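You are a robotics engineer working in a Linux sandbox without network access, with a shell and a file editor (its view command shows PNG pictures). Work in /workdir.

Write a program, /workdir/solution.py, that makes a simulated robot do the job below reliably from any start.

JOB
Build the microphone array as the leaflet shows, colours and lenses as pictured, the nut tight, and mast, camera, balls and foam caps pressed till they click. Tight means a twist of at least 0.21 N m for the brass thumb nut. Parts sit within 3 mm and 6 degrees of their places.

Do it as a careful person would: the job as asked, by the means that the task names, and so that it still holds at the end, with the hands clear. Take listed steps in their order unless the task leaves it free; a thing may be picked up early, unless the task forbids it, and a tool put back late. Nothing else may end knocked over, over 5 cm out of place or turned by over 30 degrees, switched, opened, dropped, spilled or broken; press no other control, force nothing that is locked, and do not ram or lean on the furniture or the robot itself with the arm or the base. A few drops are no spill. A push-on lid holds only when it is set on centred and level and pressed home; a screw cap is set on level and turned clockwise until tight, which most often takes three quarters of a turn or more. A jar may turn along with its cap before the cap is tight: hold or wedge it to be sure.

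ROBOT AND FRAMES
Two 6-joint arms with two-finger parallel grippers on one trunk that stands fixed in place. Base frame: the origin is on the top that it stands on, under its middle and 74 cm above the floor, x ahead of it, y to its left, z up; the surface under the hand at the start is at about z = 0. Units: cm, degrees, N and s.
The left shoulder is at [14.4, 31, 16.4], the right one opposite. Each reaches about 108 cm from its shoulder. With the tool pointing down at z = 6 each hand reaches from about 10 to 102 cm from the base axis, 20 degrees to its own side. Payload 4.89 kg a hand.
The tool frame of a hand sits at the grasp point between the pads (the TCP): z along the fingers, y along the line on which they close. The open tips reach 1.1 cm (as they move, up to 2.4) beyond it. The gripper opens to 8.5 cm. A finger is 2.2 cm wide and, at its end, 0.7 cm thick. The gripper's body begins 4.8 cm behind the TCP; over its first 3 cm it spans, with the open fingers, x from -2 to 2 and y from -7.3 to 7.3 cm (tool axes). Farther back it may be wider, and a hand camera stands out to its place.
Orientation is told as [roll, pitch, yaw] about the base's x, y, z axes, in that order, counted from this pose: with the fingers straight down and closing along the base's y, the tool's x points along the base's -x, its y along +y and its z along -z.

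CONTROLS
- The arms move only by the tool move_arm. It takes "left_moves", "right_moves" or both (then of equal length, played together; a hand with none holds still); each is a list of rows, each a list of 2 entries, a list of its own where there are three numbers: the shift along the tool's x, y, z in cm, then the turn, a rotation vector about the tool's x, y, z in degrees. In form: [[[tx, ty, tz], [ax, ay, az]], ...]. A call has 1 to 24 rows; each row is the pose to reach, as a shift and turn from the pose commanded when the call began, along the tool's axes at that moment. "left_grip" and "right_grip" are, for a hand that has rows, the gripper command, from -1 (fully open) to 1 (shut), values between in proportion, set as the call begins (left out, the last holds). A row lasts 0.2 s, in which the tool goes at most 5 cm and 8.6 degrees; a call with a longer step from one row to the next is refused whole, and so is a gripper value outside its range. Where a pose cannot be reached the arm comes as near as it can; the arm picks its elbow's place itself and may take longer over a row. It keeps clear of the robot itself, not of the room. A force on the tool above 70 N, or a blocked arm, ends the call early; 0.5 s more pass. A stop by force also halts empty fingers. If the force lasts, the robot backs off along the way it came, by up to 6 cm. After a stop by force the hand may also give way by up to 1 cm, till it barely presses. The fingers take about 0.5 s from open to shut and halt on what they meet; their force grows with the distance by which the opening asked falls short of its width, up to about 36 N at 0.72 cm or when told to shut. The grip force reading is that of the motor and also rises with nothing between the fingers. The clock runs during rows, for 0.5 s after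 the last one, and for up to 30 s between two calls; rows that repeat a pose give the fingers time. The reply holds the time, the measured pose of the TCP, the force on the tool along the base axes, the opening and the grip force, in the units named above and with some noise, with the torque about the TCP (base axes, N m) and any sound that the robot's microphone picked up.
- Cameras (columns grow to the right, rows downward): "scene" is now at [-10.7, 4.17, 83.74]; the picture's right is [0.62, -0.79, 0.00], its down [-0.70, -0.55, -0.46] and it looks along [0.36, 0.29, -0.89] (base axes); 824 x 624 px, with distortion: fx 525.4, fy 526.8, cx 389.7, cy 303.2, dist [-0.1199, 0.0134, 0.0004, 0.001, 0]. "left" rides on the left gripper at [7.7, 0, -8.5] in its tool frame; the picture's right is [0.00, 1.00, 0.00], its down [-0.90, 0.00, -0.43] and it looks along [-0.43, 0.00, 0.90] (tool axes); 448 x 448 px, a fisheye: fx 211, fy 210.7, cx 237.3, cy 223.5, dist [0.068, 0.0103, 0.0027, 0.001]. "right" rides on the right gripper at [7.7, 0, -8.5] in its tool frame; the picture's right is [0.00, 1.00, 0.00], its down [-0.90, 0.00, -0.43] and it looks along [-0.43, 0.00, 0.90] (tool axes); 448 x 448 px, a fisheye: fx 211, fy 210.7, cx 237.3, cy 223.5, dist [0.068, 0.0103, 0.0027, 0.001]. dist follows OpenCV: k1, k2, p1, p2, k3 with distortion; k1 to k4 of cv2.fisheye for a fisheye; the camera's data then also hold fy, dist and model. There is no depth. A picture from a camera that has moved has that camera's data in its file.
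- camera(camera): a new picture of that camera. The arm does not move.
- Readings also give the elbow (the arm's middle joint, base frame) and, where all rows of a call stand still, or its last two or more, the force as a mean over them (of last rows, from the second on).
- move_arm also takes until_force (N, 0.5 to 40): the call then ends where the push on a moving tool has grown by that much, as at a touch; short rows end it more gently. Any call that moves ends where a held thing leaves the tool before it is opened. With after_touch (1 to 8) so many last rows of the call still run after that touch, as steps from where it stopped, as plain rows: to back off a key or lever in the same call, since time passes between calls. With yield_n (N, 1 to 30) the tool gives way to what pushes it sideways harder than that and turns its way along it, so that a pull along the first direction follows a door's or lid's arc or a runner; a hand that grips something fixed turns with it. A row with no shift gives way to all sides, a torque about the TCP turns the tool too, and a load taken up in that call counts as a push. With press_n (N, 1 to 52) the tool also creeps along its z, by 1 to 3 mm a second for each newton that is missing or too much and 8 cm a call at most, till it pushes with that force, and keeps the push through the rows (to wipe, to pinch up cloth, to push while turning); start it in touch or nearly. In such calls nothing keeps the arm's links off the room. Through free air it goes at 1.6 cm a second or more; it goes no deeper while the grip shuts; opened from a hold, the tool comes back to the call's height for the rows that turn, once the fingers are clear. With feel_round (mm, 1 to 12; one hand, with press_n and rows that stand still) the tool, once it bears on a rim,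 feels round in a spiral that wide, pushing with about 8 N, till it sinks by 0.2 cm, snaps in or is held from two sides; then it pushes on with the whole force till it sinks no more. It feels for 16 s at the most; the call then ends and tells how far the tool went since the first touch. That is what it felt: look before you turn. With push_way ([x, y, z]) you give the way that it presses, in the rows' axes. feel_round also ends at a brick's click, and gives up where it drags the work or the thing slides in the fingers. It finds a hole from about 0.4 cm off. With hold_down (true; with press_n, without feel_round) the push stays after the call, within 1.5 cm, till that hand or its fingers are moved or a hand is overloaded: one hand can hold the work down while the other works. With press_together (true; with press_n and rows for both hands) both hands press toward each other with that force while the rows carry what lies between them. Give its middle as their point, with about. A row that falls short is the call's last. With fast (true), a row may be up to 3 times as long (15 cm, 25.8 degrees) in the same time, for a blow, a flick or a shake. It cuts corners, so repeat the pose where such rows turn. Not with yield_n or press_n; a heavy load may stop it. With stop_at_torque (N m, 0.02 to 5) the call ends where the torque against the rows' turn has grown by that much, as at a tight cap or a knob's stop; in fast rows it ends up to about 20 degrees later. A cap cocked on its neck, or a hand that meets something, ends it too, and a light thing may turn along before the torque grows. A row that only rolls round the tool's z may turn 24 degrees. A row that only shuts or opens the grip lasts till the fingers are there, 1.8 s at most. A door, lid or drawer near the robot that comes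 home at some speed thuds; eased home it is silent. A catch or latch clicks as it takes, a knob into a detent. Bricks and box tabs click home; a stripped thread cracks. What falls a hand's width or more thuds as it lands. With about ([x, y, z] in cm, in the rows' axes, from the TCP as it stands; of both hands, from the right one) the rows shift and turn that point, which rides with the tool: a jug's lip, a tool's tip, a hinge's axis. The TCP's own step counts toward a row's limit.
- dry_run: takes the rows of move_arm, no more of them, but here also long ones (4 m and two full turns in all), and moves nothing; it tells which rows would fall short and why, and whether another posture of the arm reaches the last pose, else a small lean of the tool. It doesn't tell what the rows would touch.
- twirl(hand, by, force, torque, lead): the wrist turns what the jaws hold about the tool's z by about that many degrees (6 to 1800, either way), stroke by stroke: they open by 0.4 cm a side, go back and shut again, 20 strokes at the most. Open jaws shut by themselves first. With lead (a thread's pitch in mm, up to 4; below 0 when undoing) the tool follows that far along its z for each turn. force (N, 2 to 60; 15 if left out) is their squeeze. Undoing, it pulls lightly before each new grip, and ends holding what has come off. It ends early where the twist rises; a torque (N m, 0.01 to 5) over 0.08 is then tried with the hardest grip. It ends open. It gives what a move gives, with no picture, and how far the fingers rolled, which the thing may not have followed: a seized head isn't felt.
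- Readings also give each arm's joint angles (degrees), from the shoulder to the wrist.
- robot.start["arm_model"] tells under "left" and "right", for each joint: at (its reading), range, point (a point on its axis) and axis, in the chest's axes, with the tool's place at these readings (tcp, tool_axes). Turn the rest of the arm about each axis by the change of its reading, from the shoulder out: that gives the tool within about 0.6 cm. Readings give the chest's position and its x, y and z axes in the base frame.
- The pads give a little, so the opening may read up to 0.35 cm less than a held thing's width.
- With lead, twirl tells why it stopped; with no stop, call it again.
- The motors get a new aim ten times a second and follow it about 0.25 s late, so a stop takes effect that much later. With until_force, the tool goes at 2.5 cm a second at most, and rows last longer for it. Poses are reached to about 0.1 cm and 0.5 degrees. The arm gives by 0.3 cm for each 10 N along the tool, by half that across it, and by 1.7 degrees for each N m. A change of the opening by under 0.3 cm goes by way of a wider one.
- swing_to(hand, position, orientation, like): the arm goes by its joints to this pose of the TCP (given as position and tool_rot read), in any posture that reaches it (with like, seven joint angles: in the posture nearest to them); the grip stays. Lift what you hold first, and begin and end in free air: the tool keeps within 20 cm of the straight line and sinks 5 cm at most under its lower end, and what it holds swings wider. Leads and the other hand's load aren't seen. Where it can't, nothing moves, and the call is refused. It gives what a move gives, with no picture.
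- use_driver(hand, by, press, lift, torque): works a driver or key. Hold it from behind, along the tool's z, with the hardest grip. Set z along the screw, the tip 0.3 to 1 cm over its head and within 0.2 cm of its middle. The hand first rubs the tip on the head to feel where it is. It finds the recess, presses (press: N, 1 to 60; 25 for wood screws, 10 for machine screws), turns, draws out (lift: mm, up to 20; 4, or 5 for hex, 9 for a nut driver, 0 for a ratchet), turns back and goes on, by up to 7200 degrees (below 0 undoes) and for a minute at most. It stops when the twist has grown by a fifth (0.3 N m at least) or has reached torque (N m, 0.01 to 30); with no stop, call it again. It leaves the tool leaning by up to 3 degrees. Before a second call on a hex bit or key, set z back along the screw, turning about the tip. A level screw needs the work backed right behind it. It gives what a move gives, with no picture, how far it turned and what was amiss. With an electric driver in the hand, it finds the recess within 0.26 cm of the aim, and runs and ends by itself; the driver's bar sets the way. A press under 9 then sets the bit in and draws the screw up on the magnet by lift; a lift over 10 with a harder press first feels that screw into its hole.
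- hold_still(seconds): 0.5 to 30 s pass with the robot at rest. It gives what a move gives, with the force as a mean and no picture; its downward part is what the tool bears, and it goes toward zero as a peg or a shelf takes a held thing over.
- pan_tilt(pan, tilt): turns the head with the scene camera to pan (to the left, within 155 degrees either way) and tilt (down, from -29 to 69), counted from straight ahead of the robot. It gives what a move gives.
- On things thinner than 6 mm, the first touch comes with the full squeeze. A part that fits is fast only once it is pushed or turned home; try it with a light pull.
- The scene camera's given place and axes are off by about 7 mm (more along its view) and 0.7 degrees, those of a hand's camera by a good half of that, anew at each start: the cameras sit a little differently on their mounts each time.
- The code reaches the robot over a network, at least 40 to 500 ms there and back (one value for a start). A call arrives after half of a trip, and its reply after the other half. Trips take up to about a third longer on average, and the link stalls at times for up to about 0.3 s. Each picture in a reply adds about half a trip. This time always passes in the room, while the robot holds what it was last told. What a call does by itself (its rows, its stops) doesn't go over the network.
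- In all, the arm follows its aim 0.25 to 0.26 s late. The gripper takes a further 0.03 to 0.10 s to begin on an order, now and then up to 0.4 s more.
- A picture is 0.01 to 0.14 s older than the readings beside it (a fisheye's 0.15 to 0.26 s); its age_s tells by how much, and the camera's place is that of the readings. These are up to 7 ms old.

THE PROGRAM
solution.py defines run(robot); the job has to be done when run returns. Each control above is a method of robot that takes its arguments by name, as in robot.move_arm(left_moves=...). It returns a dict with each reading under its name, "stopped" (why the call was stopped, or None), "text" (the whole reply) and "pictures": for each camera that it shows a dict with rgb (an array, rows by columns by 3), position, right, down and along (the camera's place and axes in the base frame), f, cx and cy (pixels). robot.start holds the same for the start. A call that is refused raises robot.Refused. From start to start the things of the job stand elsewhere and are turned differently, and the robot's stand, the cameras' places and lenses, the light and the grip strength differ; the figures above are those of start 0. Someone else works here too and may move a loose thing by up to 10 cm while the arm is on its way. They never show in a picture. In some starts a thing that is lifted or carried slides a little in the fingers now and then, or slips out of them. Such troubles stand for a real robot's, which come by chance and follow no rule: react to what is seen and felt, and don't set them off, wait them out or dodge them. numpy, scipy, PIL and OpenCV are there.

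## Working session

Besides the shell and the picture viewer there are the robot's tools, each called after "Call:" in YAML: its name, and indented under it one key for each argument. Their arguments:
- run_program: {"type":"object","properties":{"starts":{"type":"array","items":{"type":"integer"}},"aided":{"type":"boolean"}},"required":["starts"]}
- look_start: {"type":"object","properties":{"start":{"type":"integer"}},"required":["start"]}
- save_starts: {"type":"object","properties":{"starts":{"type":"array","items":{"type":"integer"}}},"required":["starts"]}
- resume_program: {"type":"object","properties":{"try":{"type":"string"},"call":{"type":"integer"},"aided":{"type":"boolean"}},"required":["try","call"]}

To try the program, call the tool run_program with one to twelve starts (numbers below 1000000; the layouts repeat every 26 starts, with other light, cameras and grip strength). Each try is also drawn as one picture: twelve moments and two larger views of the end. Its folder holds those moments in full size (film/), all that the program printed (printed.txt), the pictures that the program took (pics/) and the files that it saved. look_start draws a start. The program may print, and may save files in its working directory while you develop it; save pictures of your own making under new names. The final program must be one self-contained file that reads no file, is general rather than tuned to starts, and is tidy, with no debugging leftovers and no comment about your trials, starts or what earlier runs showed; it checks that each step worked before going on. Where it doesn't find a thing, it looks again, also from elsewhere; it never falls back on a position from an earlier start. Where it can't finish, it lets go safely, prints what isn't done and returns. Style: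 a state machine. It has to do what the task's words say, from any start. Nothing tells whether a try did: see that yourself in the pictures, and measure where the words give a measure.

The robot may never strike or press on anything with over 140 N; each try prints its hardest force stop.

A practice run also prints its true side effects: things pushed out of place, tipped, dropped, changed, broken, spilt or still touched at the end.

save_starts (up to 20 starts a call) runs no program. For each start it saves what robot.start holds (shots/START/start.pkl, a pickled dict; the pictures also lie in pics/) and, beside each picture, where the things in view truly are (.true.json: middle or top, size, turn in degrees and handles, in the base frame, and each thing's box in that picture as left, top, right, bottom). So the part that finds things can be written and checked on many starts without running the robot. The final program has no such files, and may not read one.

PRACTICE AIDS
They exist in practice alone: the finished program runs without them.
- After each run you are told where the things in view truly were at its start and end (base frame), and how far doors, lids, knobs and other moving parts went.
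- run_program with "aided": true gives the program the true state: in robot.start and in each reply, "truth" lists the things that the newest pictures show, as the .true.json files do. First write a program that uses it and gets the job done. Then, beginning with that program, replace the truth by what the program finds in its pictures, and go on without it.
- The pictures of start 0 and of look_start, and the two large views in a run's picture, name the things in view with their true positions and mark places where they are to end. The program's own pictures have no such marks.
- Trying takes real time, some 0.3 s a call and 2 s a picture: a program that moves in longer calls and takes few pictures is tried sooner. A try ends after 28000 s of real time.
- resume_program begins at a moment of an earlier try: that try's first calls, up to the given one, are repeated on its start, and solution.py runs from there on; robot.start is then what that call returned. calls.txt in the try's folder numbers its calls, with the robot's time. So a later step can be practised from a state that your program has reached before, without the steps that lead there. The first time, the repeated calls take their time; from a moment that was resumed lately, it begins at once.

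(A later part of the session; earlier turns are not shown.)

Call:
run_program:
  starts: [127,128,129,106,66,33,134,138,143,146]
  aided: true

```text
start 127: the program ran to its end; ended at 1198 s after 697 calls; force stops 0; side effects: none; picture: runs/040_start127/film.png
truly, at the start (base frame, cm): array base middle [23.4, 38.6, 3.4], turned -79.0 degrees; white cross middle [21.0, 58.9, 0.4], turned -8.0 degrees; rubber mount middle [26.9, 26.2, 0.9], turned -85.0 degrees; red pencil microphone middle [37.1, 13.8, 3.7], turned -69.0 degrees; rubber mount middle [37.5, 29.7, 0.9], turned -91.0 degrees; yellow pencil microphone middle [33.3, 23.5, 3.7], turned -69.0 degrees; rubber mount middle [25.3, 15.3, 0.9], turned -107.0 degrees; green pencil microphone middle [39.0, 8.9, 3.7], turned -69.0 degrees; rubber mount middle [13.4, 18.3, 0.9], turned -88.0 degrees; blue pencil microphone middle [35.2, 18.6, 3.7], turned -69.0 degrees; square mast middle [6.4, 62.0, 5.3], turned -109.0 degrees; brass thumb nut middle [39.2, 68.1, 0.8], turned -81.0 degrees; stereo camera middle [27.5, 76.2, 1.7], turned -59.0 degrees; round foam cap middle [11.1, 31.6, 1.9], turned -94.0 degrees; round foam cap middle [17.6, 24.6, 1.9], turned -60.0 degrees; round foam cap middle [7.5, 19.4, 1.9], turned -95.0 degrees
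truly, at the end (base frame, cm): array base middle [54.2, -2.4, 3.4], turned -90.0 degrees; white cross middle [54.2, -2.4, 10.1], turned -90.0 degrees; rubber mount middle [47.6, -9.0, 10.6], turned -89.0 degrees; red pencil microphone middle [47.6, 4.1, 11.8], turned -67.0 degrees; rubber mount middle [60.8, -9.0, 10.6], turned 29.0 degrees; rubber mount middle [47.6, 4.2, 10.6], turned -90.0 degrees; green pencil microphone middle [60.9, -8.9, 11.8], turned -83.0 degrees; rubber mount middle [60.8, 4.2, 10.6], turned -40.0 degrees; blue pencil microphone middle [60.7, 4.1, 11.8], turned 9.0 degrees; square mast middle [54.2, -2.4, 6.5], turned 90.0 degrees; brass thumb nut middle [54.2, -2.4, 11.3], turned 58.0 degrees; stereo camera middle [48.7, -2.4, 3.4], turned -90.0 degrees; round foam cap middle [60.7, 4.1, 14.8], turned -138.0 degrees; round foam cap middle [47.6, -9.0, 14.8], turned 90.0 degrees; round foam cap middle [47.6, 4.1, 14.8], turned -48.0 degrees; round foam cap middle [60.9, -8.9, 14.8], turned -168.0 degrees

start 128: the program ran to its end; ended at 1113 s after 681 calls; force stops 0; side effects: none; picture: runs/040_start128/film.png
truly, at the start (base frame, cm): array base middle [25.0, 40.7, 3.4], turned -102.0 degrees; white cross middle [25.3, 61.5, 0.4], turned 0.0 degrees; rubber mount middle [26.0, 26.1, 0.9], turned -88.0 degrees; red pencil microphone middle [34.8, 15.3, 3.7], turned -78.0 degrees; rubber mount middle [25.2, 20.7, 0.9], turned -106.0 degrees; yellow pencil microphone middle [32.7, 25.5, 3.7], turned -78.0 degrees; rubber mount middle [24.8, 14.3, 0.9], turned -91.0 degrees; green pencil microphone middle [35.8, 10.2, 3.7], turned -78.0 degrees; rubber mount middle [26.6, 8.5, 0.9], turned -78.0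 degrees; blue pencil microphone middle [33.8, 20.4, 3.7], turned -78.0 degrees; square mast middle [12.0, 61.8, 5.3], turned -91.0 degrees; brass thumb nut middle [16.3, 76.5, 0.8], turned -63.0 degrees; stereo camera middle [30.3, 78.3, 1.7], turned -110.0 degrees; round foam cap middle [18.0, 25.6, 1.9], turned -107.0 degrees; round foam cap middle [18.8, 19.5, 1.9], turned -92.0 degrees; round foam cap middle [12.3, 15.2, 1.9], turned -53.0 degrees
truly, at the end (base frame, cm): array base middle [47.1, -5.0, 3.4], turned -90.0 degrees; white cross middle [47.1, -5.0, 10.1], turned -90.0 degrees; rubber mount middle [53.7, 1.5, 10.6], turned -43.0 degrees; red pencil microphone middle [40.6, 1.6, 11.8], turned -94.0 degrees; rubber mount middle [53.7, -11.7, 10.6], turned 151.0 degrees; yellow pencil microphone middle [40.5, -11.7, 11.8], turned 86.0 degrees; rubber mount middle [40.5, 1.6, 10.6], turned -80.0 degrees; green pencil microphone middle [53.7, -11.7, 11.8], turned -94.0 degrees; rubber mount middle [40.5, -11.7, 10.6], turned -60.0 degrees; blue pencil microphone middle [53.7, 1.5, 11.8], turned -5.0 degrees; square mast middle [47.1, -5.0, 6.5], turned 90.0 degrees; brass thumb nut middle [47.1, -5.0, 11.3], turned 144.0 degrees; stereo camera middle [41.6, -5.0, 3.4], turned -90.0 degrees; round foam cap middle [40.5, -11.7, 14.8], turned -63.0 degrees; round foam cap middle [53.7, -11.7, 14.8], turned 74.0 degrees; round foam cap middle [40.6, 1.6, 14.8], turned -10.0 degrees

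start 129: the program ran to its end; ended at 1543 s after 770 calls; force stops 0; side effects: none; picture: runs/040_start129/film.png
truly, at the start (base frame, cm): array base middle [23.6, 45.4, 3.4], turned -88.0 degrees; white cross middle [20.0, 65.1, 0.4], turned 8.0 degrees; rubber mount middle [35.4, 33.9, 0.9], turned -80.0 degrees; red pencil microphone middle [31.8, 17.5, 3.7], turned -95.0 degrees; rubber mount middle [24.6, 25.7, 0.9], turned -71.0 degrees; yellow pencil microphone middle [32.7, 27.9, 3.7], turned -95.0 degrees; rubber mount middle [13.5, 28.0, 0.9], turned -53.0 degrees; green pencil microphone middle [31.3, 12.4, 3.7], turned -95.0 degrees; rubber mount middle [25.4, 17.5, 0.9], turned -73.0 degrees; blue pencil microphone middle [32.2, 22.7, 3.7], turned -95.0 degrees; square mast middle [16.3, 78.3, 5.3], turned -53.0 degrees; brass thumb nut middle [24.0, 82.2, 0.8], turned -99.0 degrees; stereo camera middle [38.2, 80.3, 1.7], turned -120.0 degrees; round foam cap middle [20.2, 34.2, 1.9], turned -96.0 degrees; round foam cap middle [14.6, 34.4, 1.9], turned -76.0 degrees; round foam cap middle [12.0, 22.3, 1.9], turned -52.0 degrees
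truly, at the end (base frame, cm): array base middle [48.6, 3.8, 3.4], turned -90.0 degrees; white cross middle [48.6, 3.8, 10.1], turned -91.0 degrees; rubber mount middle [55.3, 10.3, 10.6], turned -115.0 degrees; red pencil microphone middle [42.2, 10.5, 11.8], turned -97.0 degrees; rubber mount middle [42.2, 10.5, 10.6], turned -89.0 degrees; yellow pencil microphone middle [42.0, -2.7, 11.8], turned 82.0 degrees; rubber mount middle [55.2, -2.9, 10.6], turned 149.0 degrees; green pencil microphone middle [55.1, -2.8, 11.8], turned -100.0 degrees; rubber mount middle [42.0, -2.7, 10.6], turned -75.0 degrees; blue pencil microphone middle [55.2, 10.3, 11.8], turned -110.0 degrees; square mast middle [48.6, 3.8, 6.5], turned 180.0 degrees; brass thumb nut middle [48.6, 3.8, 11.3], turned 146.0 degrees; stereo camera middle [43.1, 3.9, 3.4], turned -90.0 degrees; round foam cap middle [55.2, 10.3, 14.8], turned -128.0 degrees; round foam cap middle [55.1, -2.8, 14.8], turned 133.0 degrees; round foam cap middle [42.0, -2.7, 14.8], turned -4.0 degrees
approach: there is no way to take the cap
approach: there is no way to take the cap

start 106: the program ran to its end; ended at 1313 s after 717 calls; force stops 0; side effects: none; picture: runs/040_start106/film.png
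truly, at the start (base frame, cm): array base middle [29.1, 40.2, 3.4], turned -85.0 degrees; white cross middle [23.5, 60.5, 0.4], turned 3.0 degrees; rubber mount middle [16.9, 36.6, 0.9], turned -75.0 degrees; red pencil microphone middle [32.3, 12.2, 3.7], turned -103.0 degrees; rubber mount middle [27.5, 28.6, 0.9], turned -100.0 degrees; yellow pencil microphone middle [34.7, 22.3, 3.7], turned -103.0 degrees; rubber mount middle [23.8, 13.8, 0.9], turned -82.0 degrees; green pencil microphone middle [31.1, 7.1, 3.7], turned -103.0 degrees; rubber mount middle [25.1, 8.0, 0.9], turned -92.0 degrees; blue pencil microphone middle [33.5, 17.2, 3.7], turned -103.0 degrees; square mast middle [15.3, 73.7, 5.3], turned -89.0 degrees; brass thumb nut middle [22.9, 75.5, 0.8], turned -128.0 degrees; stereo camera middle [36.9, 71.4, 1.7], turned -118.0 degrees; round foam cap middle [14.4, 30.4, 1.9], turned -72.0 degrees; round foam cap middle [17.1, 22.5, 1.9], turned -97.0 degrees; round foam cap middle [24.2, 18.8, 1.9], turned -91.0 degrees
truly, at the end (base frame, cm): array base middle [45.6, -2.1, 3.4], turned -90.0 degrees; white cross middle [45.6, -2.1, 10.1], turned -90.0 degrees; rubber mount middle [52.2, 4.5, 10.6], turned -167.0 degrees; red pencil microphone middle [38.9, 4.5, 11.8], turned -88.0 degrees; rubber mount middle [38.9, 4.5, 10.6], turned -90.0 degrees; yellow pencil microphone middle [39.0, -8.7, 11.8], turned 95.0 degrees; rubber mount middle [39.0, -8.8, 10.6], turned 60.0 degrees; green pencil microphone middle [52.2, -8.6, 11.8], turned -133.0 degrees; rubber mount middle [52.2, -8.7, 10.6], turned -120.0 degrees; blue pencil microphone middle [52.1, 4.5, 11.8], turned -133.0 degrees; square mast middle [45.6, -2.1, 6.5], turned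 -180.0 degrees; brass thumb nut middle [45.6, -2.1, 11.3], turned 93.0 degrees; stereo camera middle [40.1, -2.1, 3.4], turned -89.0 degrees; round foam cap middle [52.1, 4.5, 14.8], turned -117.0 degrees; round foam cap middle [39.0, -8.7, 14.8], turned -53.0 degrees; round foam cap middle [52.2, -8.6, 14.8], turned 75.0 degrees
take: the fingers did not get hold of the base

start 66: the program ran to its end; ended at 1111 s after 684 calls; force stops 0; side effects: none; picture: runs/040_start66/film.png
truly, at the start (base frame, cm): array base middle [27.9, 40.0, 3.4], turned -66.0 degrees; white cross middle [19.7, 60.0, 0.4], turned -1.0 degrees; rubber mount middle [23.9, 25.6, 0.9], turned -95.0 degrees; red pencil microphone middle [33.3, 13.7, 3.7], turned -84.0 degrees; rubber mount middle [24.3, 18.9, 0.9], turned -96.0 degrees; yellow pencil microphone middle [32.3, 24.0, 3.7], turned -84.0 degrees; rubber mount middle [25.9, 14.0, 0.9], turned -80.0 degrees; green pencil microphone middle [33.8, 8.5, 3.7], turned -84.0 degrees; rubber mount middle [25.7, 7.6, 0.9], turned -94.0 degrees; blue pencil microphone middle [32.8, 18.8, 3.7], turned -84.0 degrees; square mast middle [16.7, 72.8, 5.3], turned -75.0 degrees; brass thumb nut middle [27.7, 77.2, 0.8], turned -98.0 degrees; stereo camera middle [35.0, 67.4, 1.7], turned -120.0 degrees; round foam cap middle [10.2, 30.7, 1.9], turned -82.0 degrees; round foam cap middle [16.0, 21.5, 1.9], turned -101.0 degrees; round foam cap middle [14.5, 14.9, 1.9], turned -66.0 degrees
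truly, at the end (base frame, cm): array base middle [47.5, -4.6, 3.4], turned -90.0 degrees; white cross middle [47.5, -4.6, 10.1], turned -91.0 degrees; rubber mount middle [40.9, 2.1, 10.6], turned -82.0 degrees; red pencil microphone middle [40.9, 2.1, 11.8], turned -85.0 degrees; rubber mount middle [54.0, -11.3, 10.6], turned -87.0 degrees; yellow pencil microphone middle [40.9, -11.2, 11.8], turned 94.0 degrees; rubber mount middle [54.1, 1.9, 10.6], turned -32.0 degrees; green pencil microphone middle [54.1, -11.3, 11.8], turned -85.0 degrees; rubber mount middle [40.9, -11.2, 10.6], turned -14.0 degrees; blue pencil microphone middle [54.1, 1.9, 11.8], turned -12.0 degrees; square mast middle [47.5, -4.6, 6.5], turned 180.0 degrees; brass thumb nut middle [47.5, -4.6, 11.3], turned 120.0 degrees; stereo camera middle [42.0, -4.6, 3.4], turned -90.0 degrees; round foam cap middle [54.1, 1.9, 14.8], turned -127.0 degrees; round foam cap middle [40.9, -11.2, 14.8], turned -58.0 degrees; round foam cap middle [54.1, -11.3, 14.8], turned 99.0 degrees
approach: there is no way to take the cap

start 33: the program ran to its end; ended at 1378 s after 753 calls; force stops 0; side effects: none; picture: runs/040_start33/film.png
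truly, at the start (base frame, cm): array base middle [24.4, 39.4, 3.4], turned -99.0 degrees; white cross middle [21.9, 58.9, 0.4], turned 0.0 degrees; rubber mount middle [26.3, 25.3, 0.9], turned -90.0 degrees; red pencil microphone middle [31.9, 12.2, 3.7], turned -93.0 degrees; rubber mount middle [24.7, 20.2, 0.9], turned -88.0 degrees; yellow pencil microphone middle [32.4, 22.6, 3.7], turned -93.0 degrees; rubber mount middle [25.5, 14.9, 0.9], turned -93.0 degrees; green pencil microphone middle [31.7, 7.0, 3.7], turned -93.0 degrees; rubber mount middle [12.7, 12.4, 0.9], turned -70.0 degrees; blue pencil microphone middle [32.2, 17.4, 3.7], turned -93.0 degrees; square mast middle [12.9, 74.5, 5.3], turned -84.0 degrees; brass thumb nut middle [22.8, 73.6, 0.8], turned -107.0 degrees; stereo camera middle [38.2, 71.6, 1.7], turned -128.0 degrees; round foam cap middle [19.7, 26.4, 1.9], turned -67.0 degrees; round foam cap middle [19.7, 19.8, 1.9], turned -72.0 degrees; round foam cap middle [17.7, 14.8, 1.9], turned -94.0 degrees
truly, at the end (base frame, cm): array base middle [47.4, 1.9, 3.4], turned -90.0 degrees; white cross middle [47.4, 1.9, 10.1], turned -90.0 degrees; rubber mount middle [40.7, -4.8, 10.6], turned -90.0 degrees; red pencil microphone middle [40.7, 8.5, 11.8], turned 79.0 degrees; rubber mount middle [54.0, -4.8, 10.6], turned 33.0 degrees; yellow pencil microphone middle [40.7, -4.8, 11.8], turned -16.0 degrees; rubber mount middle [54.0, 8.5, 10.6], turned -92.0 degrees; green pencil microphone middle [53.9, -4.8, 11.8], turned -178.0 degrees; rubber mount middle [40.7, 8.5, 10.6], turned -120.0 degrees; blue pencil microphone middle [54.0, 8.6, 11.8], turned -108.0 degrees; square mast middle [47.4, 1.9, 6.5], turned 180.0 degrees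; brass thumb nut middle [47.4, 1.9, 11.3], turned 115.0 degrees; stereo camera middle [41.9, 1.9, 3.4], turned -90.0 degrees; round foam cap middle [40.7, 8.5, 14.8], turned -82.0 degrees; round foam cap middle [40.7, -4.8, 14.8], turned 107.0 degrees; round foam cap middle [53.9, -4.8, 14.8], turned -124.0 degrees
take: the fingers did not get hold of the base
lift: the right arm stopped short: stopped in row 6 (right hand): the held thing left the tool; the commanded pose is now the measured one

start 134: the program ran to its end; ended at 1274 s after 661 calls; force stops 0; side effects: none; picture: runs/040_start134/film.png
truly, at the start (base frame, cm): array base middle [23.4, 37.9, 3.4], turned -89.0 degrees; white cross middle [23.6, 61.1, 0.4], turned -4.0 degrees; rubber mount middle [24.7, 24.8, 0.9], turned -88.0 degrees; red pencil microphone middle [31.3, 15.7, 3.7], turned -87.0 degrees; rubber mount middle [25.5, 20.3, 0.9], turned -90.0 degrees; yellow pencil microphone middle [30.7, 26.1, 3.7], turned -87.0 degrees; rubber mount middle [24.7, 15.6, 0.9], turned -94.0 degrees; green pencil microphone middle [31.6, 10.5, 3.7], turned -87.0 degrees; rubber mount middle [23.6, 5.9, 0.9], turned -90.0 degrees; blue pencil microphone middle [31.0, 20.9, 3.7], turned -87.0 degrees; square mast middle [10.5, 61.9, 5.3], turned -120.0 degrees; brass thumb nut middle [16.7, 75.9, 0.8], turned -118.0 degrees; stereo camera middle [40.9, 64.7, 1.7], turned -95.0 degrees; round foam cap middle [9.8, 27.8, 1.9], turned -116.0 degrees; round foam cap middle [18.6, 24.7, 1.9], turned -109.0 degrees; round foam cap middle [12.5, 20.9, 1.9], turned -69.0 degrees
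truly, at the end (base frame, cm): array base middle [47.0, -5.4, 3.4], turned -90.0 degrees; white cross middle [46.9, -5.4, 10.1], turned -90.0 degrees; rubber mount middle [53.5, -11.9, 10.6], turned -90.0 degrees; red pencil microphone middle [40.3, 1.2, 11.8], turned -86.0 degrees; rubber mount middle [53.6, 1.2, 10.6], turned -45.0 degrees; yellow pencil microphone middle [40.3, -11.9, 11.8], turned 94.0 degrees; rubber mount middle [40.3, -11.9, 10.6], turned 102.0 degrees; green pencil microphone middle [53.5, -11.9, 11.8], turned -87.0 degrees; rubber mount middle [40.3, 1.2, 10.6], turned -61.0 degrees; blue pencil microphone middle [53.6, 1.2, 11.8], turned -117.0 degrees; square mast middle [47.0, -5.4, 6.5], turned 90.0 degrees; brass thumb nut middle [47.0, -5.4, 11.3], turned 88.0 degrees; stereo camera middle [41.5, -5.4, 3.4], turned -90.0 degrees; round foam cap middle [40.3, 1.2, 14.8], turned -133.0 degrees; round foam cap middle [53.6, 1.2, 14.8], turned -156.0 degrees; round foam cap middle [53.5, -11.9, 14.8], turned 79.0 degrees

start 138: the program ran to its end; ended at 1199 s after 702 calls; force stops 0; side effects: none; picture: runs/040_start138/film.png
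truly, at the start (base frame, cm): array base middle [24.1, 39.3, 3.4], turned -78.0 degrees; white cross middle [21.0, 59.6, 0.4], turned 9.0 degrees; rubber mount middle [26.7, 26.4, 0.9], turned -90.0 degrees; red pencil microphone middle [35.4, 14.4, 3.7], turned -123.0 degrees; rubber mount middle [24.9, 19.6, 0.9], turned -95.0 degrees; yellow pencil microphone middle [41.0, 23.1, 3.7], turned -123.0 degrees; rubber mount middle [13.7, 17.0, 0.9], turned -124.0 degrees; green pencil microphone middle [32.6, 10.0, 3.7], turned -123.0 degrees; rubber mount middle [26.1, 6.2, 0.9], turned -93.0 degrees; blue pencil microphone middle [38.2, 18.8, 3.7], turned -123.0 degrees; square mast middle [18.3, 72.7, 5.3], turned -116.0 degrees; brass thumb nut middle [23.8, 78.1, 0.8], turned -84.0 degrees; stereo camera middle [36.0, 78.8, 1.7], turned -65.0 degrees; round foam cap middle [8.8, 31.2, 1.9], turned -123.0 degrees; round foam cap middle [7.8, 22.6, 1.9], turned -124.0 degrees; round foam cap middle [19.0, 21.8, 1.9], turned -89.0 degrees
truly, at the end (base frame, cm): array base middle [45.4, -1.8, 3.4], turned -90.0 degrees; white cross middle [45.3, -1.8, 10.1], turned -90.0 degrees; rubber mount middle [38.7, 4.8, 10.6], turned -76.0 degrees; red pencil microphone middle [38.7, 4.8, 11.8], turned -93.0 degrees; rubber mount middle [38.8, -8.5, 10.6], turned -87.0 degrees; yellow pencil microphone middle [38.8, -8.5, 11.8], turned 88.0 degrees; rubber mount middle [51.9, -8.4, 10.6], turned 0.0 degrees; green pencil microphone middle [51.9, -8.5, 11.8], turned -137.0 degrees; rubber mount middle [51.9, 4.8, 10.6], turned -47.0 degrees; blue pencil microphone middle [52.0, 4.8, 11.8], turned -138.0 degrees; square mast middle [45.4, -1.8, 6.5], turned 90.0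 degrees; brass thumb nut middle [45.4, -1.8, 11.3], turned 137.0 degrees; stereo camera middle [39.9, -1.8, 3.4], turned -90.0 degrees; round foam cap middle [52.0, 4.8, 14.8], turned -168.0 degrees; round foam cap middle [38.7, 4.8, 14.8], turned -124.0 degrees; round foam cap middle [38.8, -8.5, 14.8], turned -44.0 degrees

start 143: the program ran to its end; ended at 1173 s after 701 calls; force stops 0; side effects: none; picture: runs/040_start143/film.png
truly, at the start (base frame, cm): array base middle [21.8, 40.0, 3.4], turned -65.0 degrees; white cross middle [25.6, 60.0, 0.4], turned 1.0 degrees; rubber mount middle [24.5, 26.3, 0.9], turned -83.0 degrees; red pencil microphone middle [32.8, 13.0, 3.7], turned -80.0 degrees; rubber mount middle [24.2, 19.6, 0.9], turned -98.0 degrees; yellow pencil microphone middle [31.0, 23.2, 3.7], turned -80.0 degrees; rubber mount middle [23.9, 13.3, 0.9], turned -82.0 degrees; green pencil microphone middle [33.7, 7.9, 3.7], turned -80.0 degrees; rubber mount middle [25.3, 7.2, 0.9], turned -84.0 degrees; blue pencil microphone middle [31.9, 18.1, 3.7], turned -80.0 degrees; square mast middle [8.6, 70.2, 5.3], turned -88.0 degrees; brass thumb nut middle [23.1, 74.2, 0.8], turned -77.0 degrees; stereo camera middle [32.3, 79.4, 1.7], turned -113.0 degrees; round foam cap middle [15.1, 25.5, 1.9], turned -102.0 degrees; round foam cap middle [16.9, 19.8, 1.9], turned -87.0 degrees; round foam cap middle [9.6, 17.0, 1.9], turned -99.0 degrees
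truly, at the end (base frame, cm): array base middle [47.0, -5.5, 3.4], turned -90.0 degrees; white cross middle [47.0, -5.5, 10.1], turned -91.0 degrees; rubber mount middle [53.6, 1.0, 10.6], turned -35.0 degrees; red pencil microphone middle [40.5, 1.1, 11.8], turned -98.0 degrees; rubber mount middle [53.6, -12.2, 10.6], turned 29.0 degrees; yellow pencil microphone middle [40.4, -12.0, 11.8], turned 83.0 degrees; rubber mount middle [40.5, 1.2, 10.6], turned -62.0 degrees; green pencil microphone middle [53.6, -12.1, 11.8], turned -97.0 degrees; rubber mount middle [40.3, -12.0, 10.6], turned -67.0 degrees; blue pencil microphone middle [53.6, 1.0, 11.8], turned -7.0 degrees; square mast middle [47.0, -5.5, 6.5], turned 89.0 degrees; brass thumb nut middle [47.0, -5.5, 11.3], turned 145.0 degrees; stereo camera middle [41.5, -5.5, 3.4], turned -91.0 degrees; round foam cap middle [53.6, -12.1, 14.8], turned 48.0 degrees; round foam cap middle [40.4, -12.0, 14.8], turned -41.0 degrees; round foam cap middle [40.5, 1.1, 14.8], turned -54.0 degrees
push_home: the ball stopped 0.14 cm over its seat

start 146: the program ran to its end; ended at 1440 s after 757 calls; force stops 0; side effects: none; picture: runs/040_start146/film.png
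truly, at the start (base frame, cm): array base middle [25.7, 42.0, 3.4], turned -96.0 degrees; white cross middle [26.7, 60.1, 0.4], turned 0.0 degrees; rubber mount middle [24.8, 28.0, 0.9], turned -91.0 degrees; red pencil microphone middle [32.5, 17.5, 3.7], turned -85.0 degrees; rubber mount middle [13.6, 21.1, 0.9], turned -51.0 degrees; yellow pencil microphone middle [31.7, 27.8, 3.7], turned -85.0 degrees; rubber mount middle [26.0, 22.9, 0.9], turned -88.0 degrees; green pencil microphone middle [33.0, 12.3, 3.7], turned -85.0 degrees; rubber mount middle [24.9, 6.4, 0.9], turned -71.0 degrees; blue pencil microphone middle [32.1, 22.7, 3.7], turned -85.0 degrees; square mast middle [11.8, 73.0, 5.3], turned -95.0 degrees; brass thumb nut middle [37.9, 73.8, 0.8], turned -98.0 degrees; stereo camera middle [29.3, 73.2, 1.7], turned -63.0 degrees; round foam cap middle [20.1, 26.1, 1.9], turned -96.0 degrees; round foam cap middle [8.4, 31.9, 1.9], turned -75.0 degrees; round foam cap middle [21.7, 13.6, 1.9], turned -117.0 degrees
truly, at the end (base frame, cm): array base middle [56.7, -2.5, 3.4], turned -90.0 degrees; white cross middle [56.7, -2.5, 10.1], turned -90.0 degrees; rubber mount middle [63.3, -9.2, 10.6], turned -150.0 degrees; red pencil microphone middle [50.0, 4.2, 11.8], turned -80.0 degrees; rubber mount middle [50.0, -9.1, 10.6], turned 19.0 degrees; rubber mount middle [63.3, 4.1, 10.6], turned -40.0 degrees; green pencil microphone middle [63.2, -9.2, 11.8], turned -78.0 degrees; rubber mount middle [50.1, 4.2, 10.6], turned -41.0 degrees; blue pencil microphone middle [63.3, 4.1, 11.8], turned -115.0 degrees; square mast middle [56.7, -2.5, 6.5], turned 90.0 degrees; brass thumb nut middle [56.7, -2.5, 11.3], turned 148.0 degrees; stereo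 camera middle [51.2, -2.5, 3.4], turned -90.0 degrees; round foam cap middle [50.0, -9.1, 14.8], turned 53.0 degrees; round foam cap middle [63.3, 4.1, 14.8], turned -150.0 degrees; round foam cap middle [50.0, 4.2, 14.8], turned -116.0 degrees; round foam cap middle [63.2, -9.2, 14.8], turned -132.0 degrees
take: the fingers did not get hold of the base
take: the right arm stopped short: out of reach
recover: the right arm stopped short: out of reach
recover: the right arm stopped short: out of reach
```

```bash
cd /workdir && wc -l src/*.py && for r in runs/040_*; do echo == $r; grep '!!!' $r/log.txt | cut -c1-200; done
```

```text
    12 src/00_head.py
   492 src/10_vision.py
    74 src/20_calib.py
    38 src/30_shapes.py
    89 src/32_kinds.py
   345 src/35_scene.py
   209 src/40_arm.py
   267 src/45_plan.py
   640 src/50_build.py
  2166 total
== runs/040_start106
   !!! Trouble('the fingers did not get hold of the base')
== runs/040_start127
== runs/040_start128
== runs/040_start129
   !!! Trouble('there is no way to take the cap')
   !!! Trouble('there is no way to take the cap')
== runs/040_start134
== runs/040_start138
== runs/040_start143
   !!! Trouble('the ball stopped 0.14 cm over its seat')
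== runs/040_start146
   !!! Trouble('the fingers did not get hold of the base')
   !!! Trouble('the right arm stopped short: out of reach')
   !!! Trouble('the right arm stopped short: out of reach')
   !!! Trouble('the right arm stopped short: out of reach')
== runs/040_start33
   !!! Trouble('the fingers did not get hold of the base')
   !!! Trouble('the right arm stopped short: stopped in row 6 (right hand): the held thing left the tool; the commanded pose is now the measured one')
== runs/040_start66
   !!! Trouble('there is no way to take the cap')
```

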